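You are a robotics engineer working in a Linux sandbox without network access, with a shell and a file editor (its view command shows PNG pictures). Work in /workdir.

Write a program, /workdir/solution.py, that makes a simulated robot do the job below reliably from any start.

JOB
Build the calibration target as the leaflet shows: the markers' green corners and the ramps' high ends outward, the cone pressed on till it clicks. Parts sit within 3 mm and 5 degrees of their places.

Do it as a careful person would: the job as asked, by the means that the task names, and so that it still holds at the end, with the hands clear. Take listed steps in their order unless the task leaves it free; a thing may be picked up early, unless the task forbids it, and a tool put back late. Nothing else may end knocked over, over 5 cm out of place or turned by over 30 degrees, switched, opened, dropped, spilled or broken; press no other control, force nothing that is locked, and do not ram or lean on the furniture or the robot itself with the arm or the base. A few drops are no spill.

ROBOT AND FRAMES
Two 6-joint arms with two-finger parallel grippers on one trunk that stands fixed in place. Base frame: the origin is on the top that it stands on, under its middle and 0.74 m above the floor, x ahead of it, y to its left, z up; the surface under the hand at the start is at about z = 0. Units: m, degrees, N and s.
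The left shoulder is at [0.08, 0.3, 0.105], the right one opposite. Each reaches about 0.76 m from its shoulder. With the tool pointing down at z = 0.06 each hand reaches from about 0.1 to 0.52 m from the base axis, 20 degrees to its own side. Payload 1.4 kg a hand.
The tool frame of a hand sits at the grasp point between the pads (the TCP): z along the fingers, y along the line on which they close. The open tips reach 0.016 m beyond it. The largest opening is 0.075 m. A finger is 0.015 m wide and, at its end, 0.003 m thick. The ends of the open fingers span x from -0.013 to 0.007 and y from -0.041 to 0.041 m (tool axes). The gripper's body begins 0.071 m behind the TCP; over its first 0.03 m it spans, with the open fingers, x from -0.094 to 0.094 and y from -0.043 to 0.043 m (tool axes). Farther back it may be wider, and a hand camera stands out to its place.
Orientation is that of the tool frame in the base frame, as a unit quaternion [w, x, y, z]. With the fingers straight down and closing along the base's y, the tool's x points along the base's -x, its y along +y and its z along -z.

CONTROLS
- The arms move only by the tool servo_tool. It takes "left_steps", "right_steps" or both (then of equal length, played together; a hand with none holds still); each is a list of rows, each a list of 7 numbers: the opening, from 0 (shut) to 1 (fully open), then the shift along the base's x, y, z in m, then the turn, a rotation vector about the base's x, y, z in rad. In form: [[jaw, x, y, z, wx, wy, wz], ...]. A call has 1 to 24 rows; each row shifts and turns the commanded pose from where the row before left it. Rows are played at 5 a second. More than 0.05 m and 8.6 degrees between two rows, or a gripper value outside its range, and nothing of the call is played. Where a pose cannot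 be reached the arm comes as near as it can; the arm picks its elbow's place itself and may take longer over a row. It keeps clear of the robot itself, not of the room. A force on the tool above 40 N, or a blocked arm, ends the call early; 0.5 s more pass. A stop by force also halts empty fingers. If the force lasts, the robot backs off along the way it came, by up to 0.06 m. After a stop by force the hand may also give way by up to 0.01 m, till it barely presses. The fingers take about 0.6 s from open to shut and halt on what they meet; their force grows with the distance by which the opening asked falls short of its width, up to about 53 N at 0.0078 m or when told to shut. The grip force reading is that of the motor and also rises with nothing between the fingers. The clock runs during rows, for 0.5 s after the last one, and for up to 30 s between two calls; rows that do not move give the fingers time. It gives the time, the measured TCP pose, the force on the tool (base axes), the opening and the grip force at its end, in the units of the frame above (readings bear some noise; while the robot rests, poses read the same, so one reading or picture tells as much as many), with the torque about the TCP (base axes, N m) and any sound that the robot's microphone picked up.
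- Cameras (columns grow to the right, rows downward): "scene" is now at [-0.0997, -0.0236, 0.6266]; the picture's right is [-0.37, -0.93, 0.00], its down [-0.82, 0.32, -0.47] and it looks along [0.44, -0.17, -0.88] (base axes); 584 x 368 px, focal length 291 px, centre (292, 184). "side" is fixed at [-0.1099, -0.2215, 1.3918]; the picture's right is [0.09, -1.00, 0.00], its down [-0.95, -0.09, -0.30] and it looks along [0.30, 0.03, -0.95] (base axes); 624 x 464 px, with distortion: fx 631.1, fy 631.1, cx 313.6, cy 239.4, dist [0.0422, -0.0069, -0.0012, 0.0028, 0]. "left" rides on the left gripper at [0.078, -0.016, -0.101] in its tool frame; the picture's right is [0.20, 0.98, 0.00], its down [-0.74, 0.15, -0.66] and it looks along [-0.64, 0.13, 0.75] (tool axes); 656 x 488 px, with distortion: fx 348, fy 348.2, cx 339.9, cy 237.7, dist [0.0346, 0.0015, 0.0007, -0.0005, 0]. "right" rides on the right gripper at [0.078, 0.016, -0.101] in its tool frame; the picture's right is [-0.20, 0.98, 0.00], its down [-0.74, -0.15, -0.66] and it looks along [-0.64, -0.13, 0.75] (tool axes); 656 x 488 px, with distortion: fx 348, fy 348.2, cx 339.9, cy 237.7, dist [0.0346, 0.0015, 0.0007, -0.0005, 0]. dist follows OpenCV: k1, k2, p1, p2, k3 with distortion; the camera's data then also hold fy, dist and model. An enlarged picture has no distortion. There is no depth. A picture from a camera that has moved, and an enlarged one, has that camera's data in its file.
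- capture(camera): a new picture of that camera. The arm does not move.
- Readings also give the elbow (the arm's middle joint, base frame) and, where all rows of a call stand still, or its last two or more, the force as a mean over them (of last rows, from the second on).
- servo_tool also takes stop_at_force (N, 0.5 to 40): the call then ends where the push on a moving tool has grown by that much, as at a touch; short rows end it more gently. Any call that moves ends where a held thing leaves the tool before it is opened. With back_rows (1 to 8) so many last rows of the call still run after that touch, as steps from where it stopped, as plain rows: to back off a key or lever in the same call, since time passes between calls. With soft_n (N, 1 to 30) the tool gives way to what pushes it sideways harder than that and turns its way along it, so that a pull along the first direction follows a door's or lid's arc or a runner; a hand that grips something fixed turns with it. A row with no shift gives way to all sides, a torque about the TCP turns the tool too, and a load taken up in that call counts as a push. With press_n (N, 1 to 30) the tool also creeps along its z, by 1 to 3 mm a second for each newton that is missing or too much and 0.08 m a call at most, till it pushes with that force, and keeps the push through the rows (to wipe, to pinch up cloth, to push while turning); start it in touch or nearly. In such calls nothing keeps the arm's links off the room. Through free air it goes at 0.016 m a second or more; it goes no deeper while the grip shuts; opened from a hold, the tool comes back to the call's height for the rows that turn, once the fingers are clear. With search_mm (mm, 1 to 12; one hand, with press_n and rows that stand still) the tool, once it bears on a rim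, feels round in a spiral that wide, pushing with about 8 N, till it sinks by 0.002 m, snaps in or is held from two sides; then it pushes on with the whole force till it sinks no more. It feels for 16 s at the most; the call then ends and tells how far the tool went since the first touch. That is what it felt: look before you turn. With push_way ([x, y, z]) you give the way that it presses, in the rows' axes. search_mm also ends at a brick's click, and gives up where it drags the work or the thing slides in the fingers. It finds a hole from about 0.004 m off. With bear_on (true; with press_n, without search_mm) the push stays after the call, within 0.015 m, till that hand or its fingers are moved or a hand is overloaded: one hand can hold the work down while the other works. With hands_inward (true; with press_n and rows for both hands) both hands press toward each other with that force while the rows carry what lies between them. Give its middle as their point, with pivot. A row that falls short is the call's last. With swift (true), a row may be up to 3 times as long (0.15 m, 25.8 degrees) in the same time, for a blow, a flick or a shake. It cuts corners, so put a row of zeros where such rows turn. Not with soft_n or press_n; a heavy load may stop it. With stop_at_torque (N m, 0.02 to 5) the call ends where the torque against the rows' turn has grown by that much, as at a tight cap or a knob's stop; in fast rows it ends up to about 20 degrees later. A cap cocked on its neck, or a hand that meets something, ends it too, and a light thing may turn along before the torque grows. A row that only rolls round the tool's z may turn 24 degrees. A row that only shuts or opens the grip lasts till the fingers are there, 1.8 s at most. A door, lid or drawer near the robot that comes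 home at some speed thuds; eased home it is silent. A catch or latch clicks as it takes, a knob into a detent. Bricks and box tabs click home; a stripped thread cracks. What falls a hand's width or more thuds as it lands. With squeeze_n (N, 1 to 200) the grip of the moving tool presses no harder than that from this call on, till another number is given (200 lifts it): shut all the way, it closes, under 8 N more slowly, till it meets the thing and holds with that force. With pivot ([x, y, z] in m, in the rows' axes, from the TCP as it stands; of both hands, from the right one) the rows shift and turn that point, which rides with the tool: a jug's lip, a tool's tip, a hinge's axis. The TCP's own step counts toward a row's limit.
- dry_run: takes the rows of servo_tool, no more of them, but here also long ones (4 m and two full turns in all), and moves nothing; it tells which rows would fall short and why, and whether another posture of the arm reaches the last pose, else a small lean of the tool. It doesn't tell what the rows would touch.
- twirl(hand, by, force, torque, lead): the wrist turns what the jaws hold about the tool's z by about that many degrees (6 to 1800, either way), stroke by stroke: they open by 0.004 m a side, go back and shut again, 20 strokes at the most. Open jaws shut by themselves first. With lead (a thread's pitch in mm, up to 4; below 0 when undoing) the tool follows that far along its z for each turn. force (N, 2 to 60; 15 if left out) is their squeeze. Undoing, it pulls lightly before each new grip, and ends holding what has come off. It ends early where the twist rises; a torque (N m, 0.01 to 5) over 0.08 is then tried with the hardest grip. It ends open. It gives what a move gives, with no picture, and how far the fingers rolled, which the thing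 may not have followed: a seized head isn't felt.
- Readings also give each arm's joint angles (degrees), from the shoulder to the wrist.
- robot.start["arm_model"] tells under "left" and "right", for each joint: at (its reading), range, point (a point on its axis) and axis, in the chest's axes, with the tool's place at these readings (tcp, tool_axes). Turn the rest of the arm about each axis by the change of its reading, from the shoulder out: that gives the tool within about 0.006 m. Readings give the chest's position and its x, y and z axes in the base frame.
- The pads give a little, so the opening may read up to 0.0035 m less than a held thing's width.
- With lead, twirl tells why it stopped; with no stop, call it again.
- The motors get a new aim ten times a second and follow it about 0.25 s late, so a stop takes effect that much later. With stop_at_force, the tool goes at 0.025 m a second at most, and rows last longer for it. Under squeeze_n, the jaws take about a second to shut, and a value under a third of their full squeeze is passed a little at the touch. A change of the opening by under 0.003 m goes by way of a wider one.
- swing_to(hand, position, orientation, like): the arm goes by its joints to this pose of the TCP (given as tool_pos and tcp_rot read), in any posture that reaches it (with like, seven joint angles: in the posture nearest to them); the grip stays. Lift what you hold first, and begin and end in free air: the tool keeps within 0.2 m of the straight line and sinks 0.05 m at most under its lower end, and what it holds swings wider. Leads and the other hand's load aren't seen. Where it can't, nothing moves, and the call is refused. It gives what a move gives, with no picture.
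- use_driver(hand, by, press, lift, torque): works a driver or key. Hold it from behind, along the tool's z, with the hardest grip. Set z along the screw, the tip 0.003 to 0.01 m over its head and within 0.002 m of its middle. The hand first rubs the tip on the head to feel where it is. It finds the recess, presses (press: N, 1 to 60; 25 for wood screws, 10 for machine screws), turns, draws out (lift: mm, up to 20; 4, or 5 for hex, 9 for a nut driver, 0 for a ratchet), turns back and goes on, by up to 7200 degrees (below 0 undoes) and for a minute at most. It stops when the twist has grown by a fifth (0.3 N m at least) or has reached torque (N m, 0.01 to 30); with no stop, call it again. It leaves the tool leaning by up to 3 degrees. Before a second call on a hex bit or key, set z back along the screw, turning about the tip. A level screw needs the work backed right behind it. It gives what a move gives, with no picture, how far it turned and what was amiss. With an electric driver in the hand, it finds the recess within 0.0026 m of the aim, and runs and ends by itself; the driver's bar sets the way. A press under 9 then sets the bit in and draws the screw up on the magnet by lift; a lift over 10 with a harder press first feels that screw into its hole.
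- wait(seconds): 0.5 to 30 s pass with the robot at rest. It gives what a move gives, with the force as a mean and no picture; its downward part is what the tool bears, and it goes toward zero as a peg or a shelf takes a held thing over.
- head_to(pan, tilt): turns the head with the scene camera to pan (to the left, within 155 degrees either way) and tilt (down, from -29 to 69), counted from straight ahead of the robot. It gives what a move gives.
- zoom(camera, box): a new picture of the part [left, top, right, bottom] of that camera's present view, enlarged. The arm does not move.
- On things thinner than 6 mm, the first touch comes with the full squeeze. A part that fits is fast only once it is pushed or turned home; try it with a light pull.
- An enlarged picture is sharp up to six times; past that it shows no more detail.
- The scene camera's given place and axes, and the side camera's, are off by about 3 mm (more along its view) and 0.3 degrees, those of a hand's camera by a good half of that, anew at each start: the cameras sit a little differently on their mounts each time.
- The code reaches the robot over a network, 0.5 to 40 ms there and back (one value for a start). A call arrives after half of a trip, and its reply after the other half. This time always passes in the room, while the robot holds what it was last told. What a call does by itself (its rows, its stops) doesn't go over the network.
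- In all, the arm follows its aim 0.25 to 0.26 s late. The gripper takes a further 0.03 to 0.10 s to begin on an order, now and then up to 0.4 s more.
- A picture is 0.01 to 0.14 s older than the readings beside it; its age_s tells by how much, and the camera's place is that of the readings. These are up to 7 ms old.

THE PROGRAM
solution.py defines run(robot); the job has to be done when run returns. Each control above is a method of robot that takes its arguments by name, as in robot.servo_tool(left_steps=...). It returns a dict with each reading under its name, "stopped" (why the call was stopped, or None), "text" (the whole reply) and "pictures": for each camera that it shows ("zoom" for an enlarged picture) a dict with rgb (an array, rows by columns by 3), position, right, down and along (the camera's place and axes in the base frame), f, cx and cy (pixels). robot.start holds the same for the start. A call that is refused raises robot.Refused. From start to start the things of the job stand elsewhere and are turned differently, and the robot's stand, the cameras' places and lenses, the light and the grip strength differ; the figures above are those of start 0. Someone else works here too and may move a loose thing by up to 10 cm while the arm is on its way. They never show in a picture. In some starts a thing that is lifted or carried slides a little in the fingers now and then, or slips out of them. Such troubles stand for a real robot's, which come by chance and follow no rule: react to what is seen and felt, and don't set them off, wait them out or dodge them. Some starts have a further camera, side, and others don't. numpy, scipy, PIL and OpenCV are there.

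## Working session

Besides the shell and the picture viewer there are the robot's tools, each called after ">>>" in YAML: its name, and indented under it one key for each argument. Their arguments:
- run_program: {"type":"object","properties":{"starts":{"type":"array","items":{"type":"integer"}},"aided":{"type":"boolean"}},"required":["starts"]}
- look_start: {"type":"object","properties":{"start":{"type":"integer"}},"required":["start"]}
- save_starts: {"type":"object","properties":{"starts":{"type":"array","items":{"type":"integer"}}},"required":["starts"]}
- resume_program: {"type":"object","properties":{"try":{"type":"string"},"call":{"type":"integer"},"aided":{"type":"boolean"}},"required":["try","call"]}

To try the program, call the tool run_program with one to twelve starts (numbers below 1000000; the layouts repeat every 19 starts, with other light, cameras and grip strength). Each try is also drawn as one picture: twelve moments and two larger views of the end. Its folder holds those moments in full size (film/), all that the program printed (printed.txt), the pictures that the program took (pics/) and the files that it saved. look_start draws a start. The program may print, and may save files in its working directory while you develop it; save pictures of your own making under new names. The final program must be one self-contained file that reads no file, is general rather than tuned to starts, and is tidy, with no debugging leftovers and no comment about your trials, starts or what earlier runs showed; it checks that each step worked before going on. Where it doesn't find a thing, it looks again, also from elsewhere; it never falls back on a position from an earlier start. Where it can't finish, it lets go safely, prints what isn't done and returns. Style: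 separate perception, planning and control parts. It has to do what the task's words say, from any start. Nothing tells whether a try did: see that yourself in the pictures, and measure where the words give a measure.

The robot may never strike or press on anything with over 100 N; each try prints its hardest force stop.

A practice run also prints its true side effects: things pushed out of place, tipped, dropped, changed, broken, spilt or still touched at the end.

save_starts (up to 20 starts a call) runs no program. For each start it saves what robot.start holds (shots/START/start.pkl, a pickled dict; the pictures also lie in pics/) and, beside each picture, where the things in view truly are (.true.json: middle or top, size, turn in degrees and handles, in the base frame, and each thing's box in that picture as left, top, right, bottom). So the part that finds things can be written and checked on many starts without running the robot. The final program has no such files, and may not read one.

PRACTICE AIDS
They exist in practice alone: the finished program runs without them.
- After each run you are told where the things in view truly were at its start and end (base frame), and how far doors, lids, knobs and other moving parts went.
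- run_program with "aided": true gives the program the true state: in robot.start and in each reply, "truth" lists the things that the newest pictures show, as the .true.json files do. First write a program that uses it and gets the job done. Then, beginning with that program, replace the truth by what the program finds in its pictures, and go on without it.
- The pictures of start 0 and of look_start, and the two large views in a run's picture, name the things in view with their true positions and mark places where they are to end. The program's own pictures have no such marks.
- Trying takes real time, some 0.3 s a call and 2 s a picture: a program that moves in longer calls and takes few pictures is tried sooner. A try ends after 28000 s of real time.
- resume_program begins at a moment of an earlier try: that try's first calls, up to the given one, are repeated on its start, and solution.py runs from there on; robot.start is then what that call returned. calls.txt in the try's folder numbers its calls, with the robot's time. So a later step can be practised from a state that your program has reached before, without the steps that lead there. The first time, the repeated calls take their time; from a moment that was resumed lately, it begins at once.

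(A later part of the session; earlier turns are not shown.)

```bash
cd /workdir && cat src/25_robot.py src/30_perception.py
```

```text
# ======================================================================================
# The robot: shapes of its hands, and the kinematics of its arms
# ======================================================================================

JOINTS = [0, 1, 3, 4, 5, 6]         # the entries of a joint reading that are real joints
DOWN = np.diag([-1.0, 1, -1])       # the tool pointing down, with its camera to the rear
FULL_OPENING = 75 * MM
TIP = 15.5 * MM                     # how far the fingertips reach beyond the tool's origin


def make_finger(side):
    """A finger of the shut gripper in the tool frame, from its cross sections (mm)."""
    sections = [np.array([(front, inner, z), (front, outer, z), (back, outer, z), (back, inner, z)])
                * [MM, side * MM, MM] for z, front, back, inner, outer in (
                    (14.8, 6.2, -5.9, -0.17, 2.67), (-12.2, 6.4, -29, 0.54, 7.37),
                    (-42, 7.1, -60, 3.35, 19.24), (-50, 7.1, -74, 3.5, 24), (-60, 7.1, -94, 3.5, 24))]
    solids = [Solid(np.vstack([a, b]), np.vstack([line(p, q, 1.5 * MM) for p, q in zip(a, b)]) if k < 2 else NO_EDGES)
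              for k, (a, b) in enumerate(zip(sections, sections[1:]))]
    return Kind("finger", solids, loop(sections[0], 0.7 * MM))


FINGERS = {side: make_finger(side) for side in (1, -1)}
PALM = Kind("palm", [box(51, 43, -88, -62, x=-44)])
MAST = Thing(Kind("mast", [Turned(55, 0, 55, 600)]), np.eye(4))
SHOULDER = Kind("shoulder", [Turned(75, 0, 75, 400)])


def fingers_at(tool, opening):
    return [Thing(kind, tool @ pose_of(side * opening / 2 * EY)) for side, kind in FINGERS.items()]


class HandShape:
    """Points on the surface of a hand and its wrist, in the tool frame."""

    def __init__(self, camera):
        x, y, z = camera / MM
        solids = PALM.solids + [box(17, 17, z - 25, z + 10, x + 7, y), box(40, 8, z - 30, z - 10, x - 40, y / 2)]
        wrist = capsule([-44 * MM, 0, -0.12], [-44 * MM, 0, -0.24], 48 * MM).skin(16 * MM)
        self.body = np.vstack([solid.skin(9 * MM) for solid in solids] + [wrist])[:, :3]
        self.fingers = {side: np.vstack([kind.corners] + [s.skin(7 * MM)[:, :3] for s in kind.solids])
                        for side, kind in FINGERS.items()}

    def points(self, opening):
        return np.vstack([self.body] + [p + side * opening / 2 * EY for side, p in self.fingers.items()])


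class Kinematics:
    """The nominal kinematics of an arm. Angles may be stacked (... x 6), as may poses."""

    SQUARE = np.array([0, 0, 90, 90, 90, 0]) * DEG      # upper arm upright, tool pointing down

    def __init__(self, model, chest):
        self.at = np.radians(model["at"])[JOINTS]
        self.limits = np.radians(model["range"])[JOINTS]
        self.points = np.array(model["point"])[JOINTS] + chest
        self.axes = unit(np.array(model["axis"])[JOINTS])
        self.tool = pose_of(np.add(model["tcp"], chest), rot(rotvec(np.transpose(model["tool_axes"]))))
        tool, points, axes = self.chain(self.SQUARE)
        self.base = points[0] * [1, 1, 0]
        self.signs = np.sign([axes[0, 2], axes[4, 0], axes[5, 2]])
        wrist = np.r_[points[5, :2], points[4, 2]]
        self.wrist = apply(inverse(tool), wrist)
        self.wrist_drop = points[3, 2] - wrist[2]
        # In the arm's plane a point is the complex number height + i * reach.
        self.shoulder, elbow, end = [p[2] + 1j * (p[0] - self.base[0]) for p in points[1:4]]
        self.upper_arm, self.forearm = elbow - self.shoulder, end - elbow

    def chain(self, angles):
        """The tool's pose, and a point on each joint's axis with that axis."""
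        pose = np.broadcast_to(np.eye(4), angles.shape[:-1] + (4, 4))
        turns = rot((angles - self.at)[..., None] * self.axes)
        points, axes = [], []
        for k, (point, axis) in enumerate(zip(self.points, self.axes)):
            points.append(pose[..., :3, :] @ np.r_[point, 1])
            axes.append(pose[..., :3, :3] @ axis)
            pose = pose @ pose_of(point - turns[..., k, :, :] @ point, turns[..., k, :, :])
        return pose @ self.tool, np.stack(points, -2), np.stack(axes, -2)

    def jacobian(self, angles):
        tool, points, axes = self.chain(angles)
        return np.c_[np.cross(axes, tool[:3, 3] - points), axes].T

    def solve(self, poses):
        """The elbow-up angles for tool poses; out of reach, those of the stretched arm."""
        wrist = poses[..., :3, :] @ np.r_[self.wrist, 1] - self.base
        azimuth = np.arctan2(wrist[..., 1], wrist[..., 0])
        hand = rot(-azimuth[..., None] * EZ) @ poses[..., :3, :3] @ DOWN
        pitch = np.arctan2(hand[..., 0, 2], hand[..., 2, 2])
        sway = -np.arcsin(np.clip(hand[..., 1, 2], -1, 1))
        roll = np.arctan2(hand[..., 1, 0], hand[..., 1, 1])
        span = wrist[..., 2] + 1j * norm(wrist[..., :2]) + self.wrist_drop * np.exp(1j * pitch) - self.shoulder
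        a, b = abs(self.upper_arm), abs(self.forearm)
        bend = np.arccos(np.clip((abs(span) ** 2 - a * a - b * b) / (2 * a * b), -1, 1))
        lean = np.angle(span / (a + b * np.exp(1j * bend)) / self.upper_arm)
        elbow = bend - np.angle(self.forearm / self.upper_arm)
        first, fifth, sixth = self.signs
        return self.SQUARE + np.stack([first * azimuth, lean, elbow, pitch - lean - elbow, fifth * sway, sixth * roll], -1)

    def room(self, angles):
        """How far the angles are from the joints' limits and from a nearly stretched elbow."""
        bend = angles[..., 2] - self.SQUARE[2] + np.angle(self.forearm / self.upper_arm)
        limits = np.minimum(angles - self.limits[:, 0], self.limits[:, 1] - angles).min(-1)
        return np.minimum(limits, (bend - 20 * DEG) / 2)

    def body(self, angles):
        """The whole arm, generously, as a thing that hides and blocks."""
        tool, points, _ = self.chain(angles)
        wrist = apply(tool, self.wrist)
        hand = np.vstack([rectangle(30, 60, [0, 0, 30]), rectangle(120, 75, [0, 0, -60]), rectangle(120, 65, [0, 0, -140])])
        links = [capsule(a, b, 50 * MM) for a, b in zip([self.base, *points[1:4]], [*points[1:4], wrist])]
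        return Thing(Kind("arm", links + [Solid(apply(tool, hand * MM))]), np.eye(4))
# ======================================================================================
# Perception: the shapes' edges and colours are matched to the pictures
# ======================================================================================

HUES = {"red": (-20, 11), "orange": (11, 35), "yellow": (35, 65), "green": (95, 158),
        "teal": (158, 200), "blue": (200, 255)}
DIRECTIONS = 8

# The outcome of a match: the motion found, its covariance, the share of the edges and of the
# colours that the picture confirms, and the share of the outline that was in sight.
Match = namedtuple("Match", "step cov edges colours seen")


def quality(match):
    return match.edges * match.colours * min(1, 0.4 + match.seen)


class View:
    """A picture with the lens and the pose of its camera."""

    def __init__(self, picture):
        self.rgb = picture["rgb"]
        self.image = cv2.GaussianBlur(16 * np.sqrt(self.rgb.astype(np.float32) + 10), (0, 0), 0.8)
        axes = np.c_[picture["right"], picture["down"], picture["along"]]
        self.pose = pose_of(picture["position"], rot(rotvec(axes)))
        self.focal = np.array([picture["f"], picture.get("fy", picture["f"])])
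        self.middle = np.array([picture["cx"], picture["cy"]]) - 0.5
        self.distortion = picture.get("dist")
        self.size = np.array(self.rgb.shape[1::-1])
        self.maps = {}

    @property
    def eye(self):
        return self.pose[:3, 3]

    def scale_at(self, point):
        """Pixels per metre at a point."""
        return self.focal[0] / max((point - self.eye) @ self.pose[:3, 2], 0.05)

    def project(self, points):
        local = (points - self.eye) @ self.pose[:3, :3]
        depth = np.maximum(local[..., 2], 1e-3)
        x, y = local[..., 0] / depth, local[..., 1] / depth
        if self.distortion is not None:
            k1, k2, p1, p2, k3 = self.distortion
            r = np.minimum(x * x + y * y, 2.5)
            gain = 1 + r * (k1 + r * (k2 + r * k3)) + 2 * np.clip(p1 * y + p2 * x, -0.1, 0.1)
            x, y = x * gain + p2 * r, y * gain + p1 * r
        return np.stack([x, y], -1) * self.focal + self.middle

    def contains(self, pixels):
        return ((pixels > 3) & (pixels < self.size - 4)).all(-1)

    def index(self, pixels):
        """Rows and columns of pixels; those outside fall on the border."""
        whole = np.clip(pixels + 0.5, 0, self.size - 1).astype(np.int32)
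        return whole[..., 1], whole[..., 0]

    def flatten(self, contour):
        """Pixels and picture normals of contour samples."""
        pixels = self.project(contour[:, :3])
        along = unit(self.project(contour[:, :3] + 1e-4 * contour[:, 3:]) - pixels)
        return pixels, along[:, ::-1] * [-1, 1]

    def unhidden(self, points, things, margin):
        free = np.ones(len(points), bool)
        for thing in things:
            if free.any():
                free[free] = ~thing.hides(self.eye, points[free], margin)
        return free

    def outline(self, things, others=None):
        """The things' contour samples in sight, and their share of all that face the camera."""
        contour = np.vstack([thing.contour(self.eye) for thing in things])
        contour = contour[self.unhidden(contour[:, :3], things, -0.2 * MM)]
        if others is None:
            return contour, 1.0
        in_sight = self.in_sight(contour[:, :3], others)
        return contour[in_sight], in_sight.mean()

    def in_sight(self, points, others):
        free = self.contains(self.project(points))
        nearer = points + 6 * MM * unit(self.eye - points)
        free[free] = self.unhidden(nearer[free], others, 0.8 * MM)
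        return free

    def swatches(self, things, others=None):
        """Surface points of the things that are in sight, and their colours."""
        samples = np.vstack([thing.placed(thing.kind.swatches) for thing in things])
        colours = np.hstack([thing.kind.colours for thing in things])
        points = samples[:, :3]
        chosen = (unit(self.eye - points) * samples[:, 3:]).sum(1) > 0.3
        chosen[chosen] = self.unhidden(points[chosen], things, -0.2 * MM)
        if others is not None:
            chosen[chosen] = self.in_sight(points[chosen], others)
        return points[chosen], colours[chosen]

    def colour_map(self, colour, slack):
        """Where the picture has this colour within `slack` pixels."""
        if "hsv" not in self.maps:
            self.maps["hsv"] = cv2.cvtColor(cv2.blur(self.rgb, (3, 3)), cv2.COLOR_RGB2HSV)
        if (colour, slack) not in self.maps:
            hue, saturation, value = cv2.split(self.maps["hsv"])
            if colour == "grey":
                found = (saturation < 90) | (value < 40)
            else:
                low, high = HUES[colour]
                found = ((2 * hue.astype(np.int16) - low) % 360 < high - low) & (saturation > 95) & (value > 30)
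            self.maps[colour, slack] = grown(found.astype(np.uint8), slack)
        return self.maps[colour, slack]

    def edge_maps(self, slack, blank=None):
        """For each direction of the normal, how clear an edge lies within `slack` pixels (0 to 255)."""
        if "edges" not in self.maps:
            gx, gy = [cv2.Sobel(self.image, -1, *order, scale=1 / 8) for order in ((1, 0), (0, 1))]
            xx, yy, xy = [cv2.transform(p, np.ones((1, 3))) for p in (gx * gx, gy * gy, gx * gy)]
            slopes = [np.sqrt(np.abs(float(np.cos(a) ** 2) * xx + float(np.sin(a) ** 2) * yy + float(np.sin(2 * a)) * xy))
                      for a in np.arange(DIRECTIONS) * np.pi / DIRECTIONS]
            self.maps["edges"] = []
            for k, slope in enumerate(slopes):
                clear = np.maximum(slope - 1.5 * slopes[k - DIRECTIONS // 2], 0) ** 2
                self.maps["edges"].append((255 * clear / (clear + 16)).astype(np.uint8))
        keep = 1 if blank is None else 1 - blank
        return np.array([cv2.blur(grown(edges * keep, slack), (slack | 1,) * 2) for edges in self.maps["edges"]])

    def edges_near(self, pixels, normals, reach):
        """Offsets along each normal of its four clearest edges, and how clear they are (0 to 1)."""
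        offsets = np.arange(-reach - 2, reach + 3.0)
        across = pixels[:, None] + offsets[:, None] * normals[:, None]
        strips = [np.float32(across + side * (normals[:, ::-1] * [1, -1])[:, None]) for side in (-1.5, 0, 1.5)]
        a, b, c = [cv2.remap(self.image, s, None, cv2.INTER_LINEAR, borderMode=cv2.BORDER_REPLICATE) for s in strips]
        profile = (a + b + c) / 3
        slope = norm(profile[:, 2:] - profile[:, :-2]) / 2
        before, here, after = slope[:, :-2], slope[:, 1:-1], slope[:, 2:]
        strength = np.where((here >= before) & (here > after), np.maximum(here - norm(c - a)[:, 2:-2] / 2, 0), 0)
        peak = np.clip(0.5 * (after - before) / np.maximum(2 * here - before - after, 1e-6), -0.5, 0.5)
        best = np.argsort(-strength, 1)[:, :4]
        strength = np.take_along_axis(strength, best, 1)
        clarity = strength ** 2 / (strength ** 2 + 6) * np.sqrt(strength / (strength[:, :1] + 1e-6))
        return np.take_along_axis(offsets[2:-2] + peak, best, 1), clarity

    def silhouettes(self, things, slack):
        """A mask of the pixels that the things cover."""
        mask = np.zeros(self.rgb.shape[:2], np.uint8)
        for thing in things:
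            for solid in thing.kind.solids:
                pixels = np.clip(self.project(apply(thing.pose, solid.corners)), -2e4, 2e4)
                cv2.fillConvexPoly(mask, cv2.convexHull(np.int32(pixels + 0.5)), 1)
        return grown(mask, slack)


def grown(image, radius):
    """The local maximum within `radius` pixels, with an empty border."""
    result = cv2.dilate(image, np.ones((2 * radius + 1,) * 2, np.uint8))
    result[[0, -1]] = 0
    result[:, [0, -1]] = 0
    return result


def moved(things, step, pivot):
    return [Thing(thing.kind, motion(step, pivot) @ thing.pose) for thing in things]


def colour_agreement(view, points, colours, slack):
    """Share of the points (... x n x 3) that show their colour, averaged over the colours."""
    rows, columns = view.index(view.project(points))
    shares = [view.colour_map(c, slack)[rows[..., colours == c], columns[..., colours == c]].mean(-1)
              for c in np.unique(colours) if (colours == c).sum() > 2]
    return np.mean(shares, 0) if shares else np.ones(points.shape[:-2])


def rough_scores(view, things, others, place, edge_maps, slack):
    """Scores many placings at once; `place` maps points (n x 3) to their copies (m x n x 3)."""
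    contour = thinned(view.outline(things, others)[0], 90)
    if not len(contour):
        return np.zeros(len(place(np.zeros((1, 3)))))
    normals = view.flatten(contour)[1]
    direction = np.round(np.arctan2(normals[:, 1], normals[:, 0]) * DIRECTIONS / np.pi).astype(int) % DIRECTIONS
    rows, columns = view.index(view.project(place(contour[:, :3])))
    points, colours = [thinned(a, 30) for a in view.swatches(things, others)]
    return edge_maps[direction, rows, columns].mean(1) / 255 * colour_agreement(view, place(points), colours, slack // 2)


def refine(view, things, others, pivot, cov, step, slack):
    """Moves the things as one, from `step` on, till their edges lie on the picture's.

    `cov` is the prior of the motion and `slack` how many pixels the start may be off.
    """
    prior = np.linalg.inv(cov)
    for reach in (2 * slack + 4, slack + 4, 4, 3):
        contour, seen = view.outline(moved(things, step, pivot), others)
        if len(contour) < 12:
            return Match(step, cov, 0.0, 0.0, 0.0)
        contour = thinned(contour, 900)
        points = contour[:, :3]
        pixels, normals = view.flatten(contour)
        offsets, clarity = view.edges_near(pixels, normals, reach)
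        rate = np.stack([((view.project(points + 1e-5 * e) - pixels) * normals).sum(1) / 1e-5 for e in np.eye(3)], 1)
        jacobian = np.c_[rate, np.cross(points - pivot - step[:3], rate)]
        change, every = np.zeros(6), np.arange(len(points))
        for blur in np.geomspace(reach / 2, max(reach / 5, 0.9), 6):
            gaps = offsets - (jacobian @ change)[:, None]
            weights = clarity * np.exp(-0.5 * (gaps / blur) ** 2)
            nearest = weights.argmax(1)
            gap, weight = gaps[every, nearest], weights[every, nearest]
            weighted = jacobian.T * weight / (2 * blur) ** 2
            information = weighted @ jacobian + prior
            change += np.linalg.solve(information, weighted @ gap - prior @ (step + change))
        step = np.r_[step[:3] + change[:3], rotvec(rot(change[3:]) @ rot(step[3:]))]
    colours = colour_agreement(view, *view.swatches(moved(things, step, pivot), others), 2)
    return Match(step, np.linalg.inv(information), weight.mean(), float(colours), seen)


def locate(view, things, others, pivot, cov, tries=4):
    """The motion, of prior covariance `cov`, that best lays the things on the picture."""
    steps = np.random.default_rng(0).standard_normal((1000 * tries, 6)) @ (1.2 * np.linalg.cholesky(cov)).T
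    turns = Rotation.from_rotvec(steps[:, 3:]).as_matrix()

    def place(points, count=None):
        return (points - pivot) @ turns[:count].transpose(0, 2, 1) + pivot + steps[:count, None, :3]

    points = thinned(view.outline(things, others)[0], 40)[:, :3]
    if len(points) < 12:
        return Match(np.zeros(6), cov, 0.0, 0.0, 0.0)
    slack = int(np.clip(np.median(norm(view.project(place(points, 50)) - view.project(points))) / 6, 1, 6))
    scores = rough_scores(view, things, others, place, view.edge_maps(slack), slack)
    starts = [np.zeros(6), *steps[np.argsort(-scores)[:tries]]]
    prior = np.linalg.inv(cov)
    matches = [refine(view, things, others, pivot, cov, start, slack) for start in starts]
    best = max(matches, key=lambda m: m.edges * m.colours - 0.002 * m.step @ prior @ m.step)
    return refine(view, things, others, pivot, cov, best.step, 1)


def sliding(distance, turn):
    """Covariance of a thing that may have slid and turned on what it stands on."""
    return spread([distance, distance, 0.01 * MM], [0.005 * DEG, 0.005 * DEG, turn])


def settle(view, thing, others, distance):
    """The thing where the picture shows it, having slid by about `distance`, and the match."""
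    match = locate(view, [thing], others, thing.centre, sliding(distance, distance / thing.kind.radius), 2)
    return moved([thing], match.step, thing.centre)[0], match


def ground_heights(xy, supports):
    heights = np.zeros(len(xy))
    for support in supports:
        heights = np.maximum(heights, support.kind.solids[0].top(xy, support.pose))
    return heights


def search(view, kind, region, supports, others, rests=(np.eye(4),), count=1):
    """Looks all over a region (x and y ranges) for a thing that lies in one of its resting poses.

    It may lie on the table or on one of the `supports`; the `others` are known already and may
    hide it. Gives (thing, match) for the best places, best first.
    """
    spacing = max(2.5 * MM, kind.radius / 22)
    xy = np.stack(np.meshgrid(*[np.arange(*span, spacing) for span in region]), -1).reshape(-1, 2)
    spots = np.c_[xy, ground_heights(xy, supports)]
    spots = spots[view.contains(view.project(spots))]
    if not len(spots):
        return []
    scale = view.scale_at(spots.mean(0))
    slack = int(np.clip(round(0.6 * spacing * scale), 1, 8))
    blank = view.silhouettes(others, 1)
    for support in supports:
        for pixel in view.project(view.outline([support], [])[0][:, :3]):
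            cv2.circle(blank, np.int32(pixel + 0.5).tolist(), int(2 * MM * scale), 1, -1)
    edge_maps = view.edge_maps(slack, blank)
    hues = [colour for colour in np.unique(kind.colours) if colour in HUES]
    clues = view.colour_map(hues[0], 0) * (1 - blank) if hues else np.uint8(edge_maps.max(0) > 110)
    spots = spots[grown(clues, int(kind.radius * scale))[view.index(view.project(spots))] > 0]

    cells = np.unique(np.floor(spots[:, :2] / max(0.1, 2 * kind.radius)), axis=0, return_inverse=True)[1].ravel()
    candidates = []
    for cell, rest in itertools.product(np.unique(cells), rests):
        group = spots[cells == cell]
        middle = group.mean(0)
        span = kind.symmetry if abs(rest[2, 2]) > 0.999 else 2 * np.pi
        for yaw in np.arange(0, span + 1e-6, min(10 * DEG, 1.5 * spacing / kind.radius)):
            pose = pose_of(middle, rot(EZ * yaw)) @ rest
            scores = rough_scores(view, [Thing(kind, pose)], None,
                                  lambda points: points + (group - middle)[:, None], edge_maps, slack)
            for _ in range(count + 1):
                k = scores.argmax()
                candidates.append((scores[k], Thing(kind, shifted(pose, group[k] - middle))))
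                scores[norm(group - group[k]) < 4 * spacing] = 0

    found, tried = [], []
    for score, thing in sorted(candidates, key=lambda c: -c[0]):
        if score < 0.1 or len(tried) >= 5 * count + 5:
            break
        if sum(norm(thing.centre - centre) < 4 * spacing for centre in tried) < 4:
            tried.append(thing.centre)
            freedom = sliding(3 * spacing, 10 * DEG)
            match = refine(view, [thing], supports + others, thing.centre, freedom, np.zeros(6), slack)
            found.append((moved([thing], match.step, thing.centre)[0], match))
    distinct = []
    for thing, match in sorted(found, key=lambda f: -quality(f[1])):
        if all(norm(thing.centre - other.centre) > 20 * MM for other, _ in distinct):
            distinct.append((thing, match))
    return distinct


class HeadCamera:
    """The scene camera, with its pose corrected on the base plate."""

    def __init__(self, robot):
        self.robot = robot
        self.correction = np.eye(4)
        self.whole = None

    def turn_to(self, point):
        sight = point - self.robot.start["pictures"]["scene"]["position"]
        self.robot.head_to(pan=float(np.arctan2(sight[1], sight[0]) / DEG),
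                           tilt=float(min(68, np.arctan2(-sight[2], norm(sight[:2])) / DEG)))
        self.whole = self.robot.capture(camera="scene")["pictures"]["scene"]
        return self.corrected(self.whole)

    def corrected(self, picture):
        view = View(picture)
        view.pose = view.pose @ self.correction
        return view

    def level_on(self, view, plate, others):
        """Corrects the camera, and the view, so that the plate lies flat on the table."""
        lever = np.eye(6)
        lever[:3, 3:] = np.cross(plate.centre - view.eye, np.eye(3))
        mount = lever @ spread(4 * MM, 0.3 * DEG) @ lever.T
        total = mount + sliding(6 * MM, DEG)
        match = refine(view, [plate], others, plate.centre, total, np.zeros(6), 2)
        levelled = motion(-mount @ np.linalg.solve(total, match.step), plate.centre) @ view.pose
        self.correction = self.correction @ inverse(view.pose) @ levelled
        view.pose = levelled

    def look(self, points, detail):
        """A view of the points with `detail` metres to a pixel, joined from enlarged pictures."""
        whole = self.corrected(self.whole)
        pixels = whole.project(points)
        zoom = np.clip(1 / (detail * whole.scale_at(points.mean(0))), 1.2, 6)
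        tile = whole.size / zoom
        low = np.clip(np.minimum(pixels.min(0), (pixels.min(0) + pixels.max(0) - tile) / 2), 0, whole.size - tile)
        high = np.clip(pixels.max(0), low + tile, whole.size)
        width, height = np.int32((high - low) * zoom)
        joined = np.zeros((height, width, 3), np.uint8)
        middle = (whole.middle + 0.5 - low) * zoom
        counts = np.ceil((high - low - tile) / (0.97 * tile) - 1e-6).astype(int) + 1
        for corner in itertools.product(*map(np.linspace, low, high - tile, counts)):
            piece = self.robot.zoom(camera="scene", box=np.r_[corner, corner + tile].tolist())["pictures"]["zoom"]
            gain = whole.focal[0] * zoom / piece["f"]
            offset = middle - 0.5 - gain * (np.array([piece["cx"], piece["cy"]]) - 0.5)
            warped = cv2.warpAffine(piece["rgb"], np.c_[gain * np.eye(2), offset], (width, height),
                                    flags=cv2.INTER_CUBIC, borderMode=cv2.BORDER_REPLICATE)
            left, top = np.int32((corner - low) * zoom * 1.005)
            joined[top:, left:] = warped[top:, left:]
        return self.corrected({**piece, "rgb": joined, "f": whole.focal[0] * zoom, "cx": middle[0], "cy": middle[1]})
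```

```bash
cd /workdir && cat src/35_calibration.py src/37_bench.py src/40_planning.py
```

```text
class Calibration:
    """Where a hand truly is at given joint angles: a Kalman filter on the arm's errors.

    Its state holds the joints' offsets, their sag under gravity, the arm's shift against the
    bench, the hand's offset on the wrist, and what is left over near the present posture.
    """

    OFFSETS, SAG, SHIFT, HAND, LOCAL = slice(0, 6), slice(6, 12), slice(12, 15), slice(15, 21), slice(21, 27)
    DEVIATIONS = np.r_[[2.2 * DEG] * 6, np.array([0.1, 5, 5, 12, 12, 0.1]) * DEG, [9 * MM] * 3,
                       [2 * MM] * 3, [0.3 * DEG] * 3, [1.2 * MM] * 3, [0.25 * DEG] * 3]

    def __init__(self, kinematics):
        self.kinematics = kinematics
        self.state, self.cov = np.zeros(27), np.diag(self.DEVIATIONS ** 2)
        self.fingers = np.eye(4)        # the fingers against their nominal place before the camera

    def sagging(self, angles, state):
        tool, points, axes = self.kinematics.chain(angles)
        weight = (tool[..., None, :3, 3] + points[..., 5:, :]) / 2
        return state[self.OFFSETS] + state[self.SAG] * np.cross(weight - points, axes)[..., 2]

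    def ends(self, state):
        """The errors at the base and at the hand."""
        hand, local = state[self.HAND], state[self.LOCAL]
        return state[self.SHIFT] + local[:3], pose_of(hand[:3], rot(hand[3:] + local[3:])) @ self.fingers

    def tool(self, angles, state=None):
        state = self.state if state is None else state
        shift, hand = self.ends(state)
        return shifted(self.kinematics.chain(angles + self.sagging(angles, state))[0] @ hand, shift)

    def solve(self, tools):
        shift, hand = self.ends(self.state)
        angles = true = self.kinematics.solve(shifted(tools, -shift) @ inverse(hand))
        for _ in range(3):
            angles = true - self.sagging(angles, self.state)
        return angles

    def forget(self, turn):
        """Lets the local error fade as the joints turn."""
        kept = np.ones(27)
        kept[self.LOCAL] = np.exp(-norm(turn) / (60 * DEG))
        self.state = kept * self.state
        self.cov = np.outer(kept, kept) * self.cov + np.diag((1 - kept ** 2) * self.DEVIATIONS ** 2)

    def sensitivity(self, angles, pivot):
        """How the state moves a point that rides with the hand (6 x 27)."""
        tool = self.tool(angles)
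        rider = inverse(tool) @ pose_of(pivot)
        return np.array([step_between(tool @ rider, self.tool(angles, self.state + change) @ rider) / 1e-5
                         for change in 1e-5 * np.eye(27)]).T

    def sight(self, angles, view, things, others, looseness, least):
        """Finds things in a hand camera's view, and learns from where they appear.

        `looseness` is the covariance of their own pose. Gives the things as they lie, or None
        if the match has less than the `least` quality.
        """
        pivot = things[0].centre
        rate = self.sensitivity(angles, pivot)
        total = rate @ self.cov @ rate.T + looseness
        match = locate(view, things, others, pivot, total, 12 if np.trace(total[:3, :3]) > (12 * MM) ** 2 else 3)
        note_match(view, things, others, pivot, match, total)  #D
        if quality(match) < least:
            return None
        surprise = np.linalg.solve(total, match.step)
        gain = self.cov @ rate.T @ np.linalg.inv(total)
        self.state = self.state - self.cov @ rate.T @ surprise
        self.cov = self.cov - gain @ (total - match.cov) @ gain.T
        return moved(things, looseness @ surprise, pivot)
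class Trouble(Exception):
    """A step did not work out; the bench has to be looked at anew."""


WORK_AREA = (0.12, 0.62), (-0.7, 0.3)
FOUND = 0.5             # the least quality of a match that counts as a find


def area_points(region, height=0.03):
    return np.array(list(itertools.product(*region, (0, height))))


def misplacement(thing, pose):
    """How far a thing is from a pose: the distance and the angle."""
    step = step_between(pose, thing.pose)
    angle = norm(step[3:]) if thing.kind.symmetry else angle_between(pose[:3, 2], thing.pose[:3, 2])
    return norm(step[:3]), angle


class Bench:
    """What is known of the things on the table, as the head camera finds them."""

    def __init__(self, robot):
        self.camera = HeadCamera(robot)
        self.plate, self.trays, self.easels = None, [], []
        self.parts = []         # those that are neither seated nor in a hand
        self.seated = {}

    @property
    def supports(self):
        return [self.plate] + self.trays if self.plate else []

    def things(self, *left_out):
        everything = self.supports + self.easels + self.parts + list(self.seated.values())
        return [thing for thing in everything if thing not in left_out]

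    def pose_in(self, seat):
        return self.plate.pose @ seat.on_plate

    def find_fixtures(self, arms):
        """Finds the plate, the trays and the leaflet's easel; gives the view that showed them."""
        whole = self.camera.turn_to(area_points(WORK_AREA).mean(0))
        view = self.camera.look(area_points(WORK_AREA), 0.75 * MM)

        def find(source, kind, region, known):
            return [thing for thing, match in search(source, kind, region, [], known)[:1] if quality(match) > FOUND]

        plates = find(view, PLATE, WORK_AREA, arms)
        if not plates:
            raise Trouble("the base plate is not in sight")
        self.easels = find(whole, LEAFLET, ((0.3, 0.7), (-0.6, 0.3)), arms + plates)
        trays = []
        for kind in TRAYS:
            trays += find(view, kind, WORK_AREA, arms + plates + self.easels + trays)
        self.camera.level_on(view, plates[0], arms)
        self.plate, *self.trays = [settle(view, thing, arms, 3 * MM)[0] for thing in plates + trays]
        return view

    def find_parts(self, arms, view=None):
        """Checks the known parts against a new picture, and searches for those that are missing."""
        view = view or self.camera.look(area_points(WORK_AREA), 0.75 * MM)
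        checked = [settle(view, part, self.things(part) + arms, 2 * MM) for part in self.parts]
        self.parts = [part for part, match in checked if quality(match) > FOUND]
        for kind in SEARCH_ORDER:
            missing = PART_KINDS.count(kind) - sum(thing.kind is kind for thing in self.things())
            if missing > 0:
                found = search(view, kind, WORK_AREA, self.supports, self.things(*self.supports) + arms, count=missing)
                self.parts += [thing for thing, match in found[:missing] if quality(match) > FOUND]
                note("search", kind.name, [(t.pose[:3, 3], quality(m)) for t, m in found[:missing + 1]])  #D
        note_view(view, self.things(), "survey")  #D
# ======================================================================================
# Planning: grasps, and paths that keep clear of the things
# ======================================================================================

YAWS = np.arange(0, 360, 15) * DEG
TILTS = np.arange(-70, 71, 5) * DEG
GAP = 6 * MM            # between an open finger and the part
HOVER = 35 * MM         # how far above its goal a hand stops to look

# How a part gets to a place: the tool's pose in the part's frame, and the part's pose at the end.
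Plan = namedtuple("Plan", "cost arm part width grasp goal")


class Terrain:
    """The things as a map of heights; whatever clears it can also rise straight up."""

    CELL, CORNER, SIZE = 2 * MM, np.array([-0.35, -0.95]), np.array([600, 900])
    MARGINS = np.array([2, 4, 8, 12, 20]) * MM

    def __init__(self, things):
        heights = np.zeros(self.SIZE, np.float32)
        for thing in things:
            for solid in thing.kind.solids:
                rows, columns = self.cells(apply(thing.pose, solid.corners))
                window = np.s_[rows.min():rows.max() + 1, columns.min():columns.max() + 1]
                xy = np.moveaxis(np.mgrid[window], 0, -1) * self.CELL + self.CORNER
                heights[window] = np.maximum(heights[window], solid.top(xy, thing.pose))
        self.layers = [cv2.dilate(heights, cv2.getStructuringElement(cv2.MORPH_ELLIPSE, (size, size)))
                       for size in 2 * np.int32(self.MARGINS / self.CELL + 0.5) + 1]

    def cells(self, points):
        index = np.clip((points[..., :2] - self.CORNER) / self.CELL + 0.5, 0, self.SIZE - 1).astype(np.int32)
        return index[..., 0], index[..., 1]

    def clearance(self, tools, points, landing=False):
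        """For each tool pose, how many of the margins its points keep.

        When `landing`, the fingertips need no margin beneath them.
        """
        share = np.clip((TIP - 3 * MM - points[:, 2]) / (80 * MM), 0, 1) if landing else 1
        placed = points @ tools[:, :3, :3].transpose(0, 2, 1) + tools[:, None, :3, 3]
        cells = self.cells(placed)
        return sum((placed[..., 2] >= layer[cells] + margin * share).all(1)
                   for layer, margin in zip(self.layers, self.MARGINS))


def grasps_for(grip):
    """Tool poses in a part's frame for all tilts and yaws, and what each costs by itself."""
    reach = np.minimum((grip.height - grip.floor - 6.5 * MM * np.abs(np.sin(TILTS))) / np.cos(TILTS), 12 * MM)
    contact = np.c_[-reach / 5, 0 * reach, TIP - reach]
    turns = rot(YAWS[:, None] * EZ) @ rot(-TILTS[:, None, None] * EY) @ DOWN
    poses = pose_of(grip.height * EZ - (turns @ contact[:, None, :, None])[..., 0], turns)
    allowed = np.isin(np.round(YAWS / DEG), grip.yaws) if grip.yaws else np.ones(len(YAWS), bool)
    return poses, np.where((reach > 2 * MM)[:, None] & allowed, (TILTS[:, None] / (20 * DEG)) ** 2, np.inf)


def landing_costs(arm, terrain, tools, opening, rise, costs):
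    """Adds to the costs of tool poses how cramped the arm is there, and `rise` above them."""
    ends = np.stack([tools, shifted(tools, rise * EZ)])
    angles = arm.model.solve(ends)
    room = arm.kinematics.room(angles).min(0)
    costs = costs + np.where(room > 2.5 * DEG, (12 * DEG / (np.abs(room) + 4 * DEG)) ** 2, np.inf)
    costs = costs + np.where(np.abs(tools[..., 2, 1]) < 0.3, 0.2 * angles[0, ..., 5] ** 2, np.inf)
    usable = np.isfinite(costs)
    kept = terrain.clearance(tools[usable], arm.shape.points(opening), landing=True)
    costs[usable] += np.array([np.inf, 16, 6, 2, 0.6, 0])[kept]
    return costs


def best_grasp(arm, terrain, part, goal):
    """The cheapest plan by which an arm takes a part as it lies and sets it at a goal."""
    plans = []
    for grip in part.kind.holds:
        grasps, costs = grasps_for(grip)
        opening = grip.width + 2 * GAP
        taking = landing_costs(arm, terrain, part.pose @ grasps, opening, HOVER, costs)
        setting = landing_costs(arm, terrain, goal @ grasps, opening, part.kind.depth + 15 * MM, np.zeros(costs.shape))
        spins = np.arange(1 if part.kind.symmetry else len(YAWS))
        totals = np.array([taking + np.roll(setting, -spin, 1) for spin in spins])
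        spin, tilt, yaw = np.unravel_index(totals.argmin(), totals.shape)
        plans.append(Plan(totals.min(), arm, part, grip.width, grasps[tilt, yaw],
                          goal @ pose_of(rotation=rot(YAWS[spin] * EZ))))
    return min(plans, key=lambda plan: plan.cost)


def ladder(arm, terrain, points, tool):
    """Joint angles that raise the tool rung by rung, leaning it outward where the wrist needs that."""
    rises, leans = np.arange(0, 0.26, 0.01), np.arange(0, 60, 1.5) * DEG
    outward = np.cross(unit((tool[:3, 3] - arm.kinematics.base) * [1, 1, 0]), EZ)
    tools = pose_of(tool[:3, 3] + rises[:, None, None] * EZ, rot(leans[:, None] * outward) @ tool[:3, :3])
    angles = arm.model.solve(tools)
    usable = arm.kinematics.room(angles) > 2 * DEG
    usable[0, 0] = True
    chosen = np.arange(len(rises)), usable.argmax(1)
    kept = terrain.clearance(tools[chosen], points)
    fine = usable.any(1) & ((kept >= min(3, kept[0])) | (chosen[1] == 0))
    return angles[chosen][np.logical_and.accumulate(fine)]


def between(start, end, spacing=2 * DEG):
    return np.linspace(start, end, int(np.abs(end - start).max() / spacing) + 2)


def travel_path(arm, terrain, points, goal):
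    """Joint angles that take the hand up, across at the lowest safe height, and down to a goal."""
    start = arm.tool
    up, down = [ladder(arm, terrain, points, tool) for tool in (start, goal)]
    drawn_in = np.array([0, -5, 95, 65, 90, 0]) * DEG
    options = []
    for height in np.arange(min(start[2, 3], goal[2, 3]), 0.3, 0.01):
        a, b = [rungs[:1 + max(0, round((height - tool[2, 3]) / 0.01))] for rungs, tool in ((up, start), (down, goal))]
        for detour in (0, 0.5, 1):
            vias = [q + detour * (drawn_in - q) * [0, 1, 1, 1, 1, 0] for q in np.linspace(a[-1], b[-1], 6)[[1, 4]]]
            across = np.vstack([between(p, q) for p, q in zip([a[-1], *vias], [*vias, b[-1]])])
            kept = terrain.clearance(arm.model.tool(across), points).min()
            options.append((kept, np.vstack([a, across, b[::-1]])))
            if kept == len(Terrain.MARGINS):
                note("path height", height, "detour", detour)  #D
                return options[-1][1]
    kept, path = max(options, key=lambda option: option[0])
    note("path is tight", kept)  #D
    if kept < 2:
        raise Trouble("there is no free path for the hand")
    return path
```

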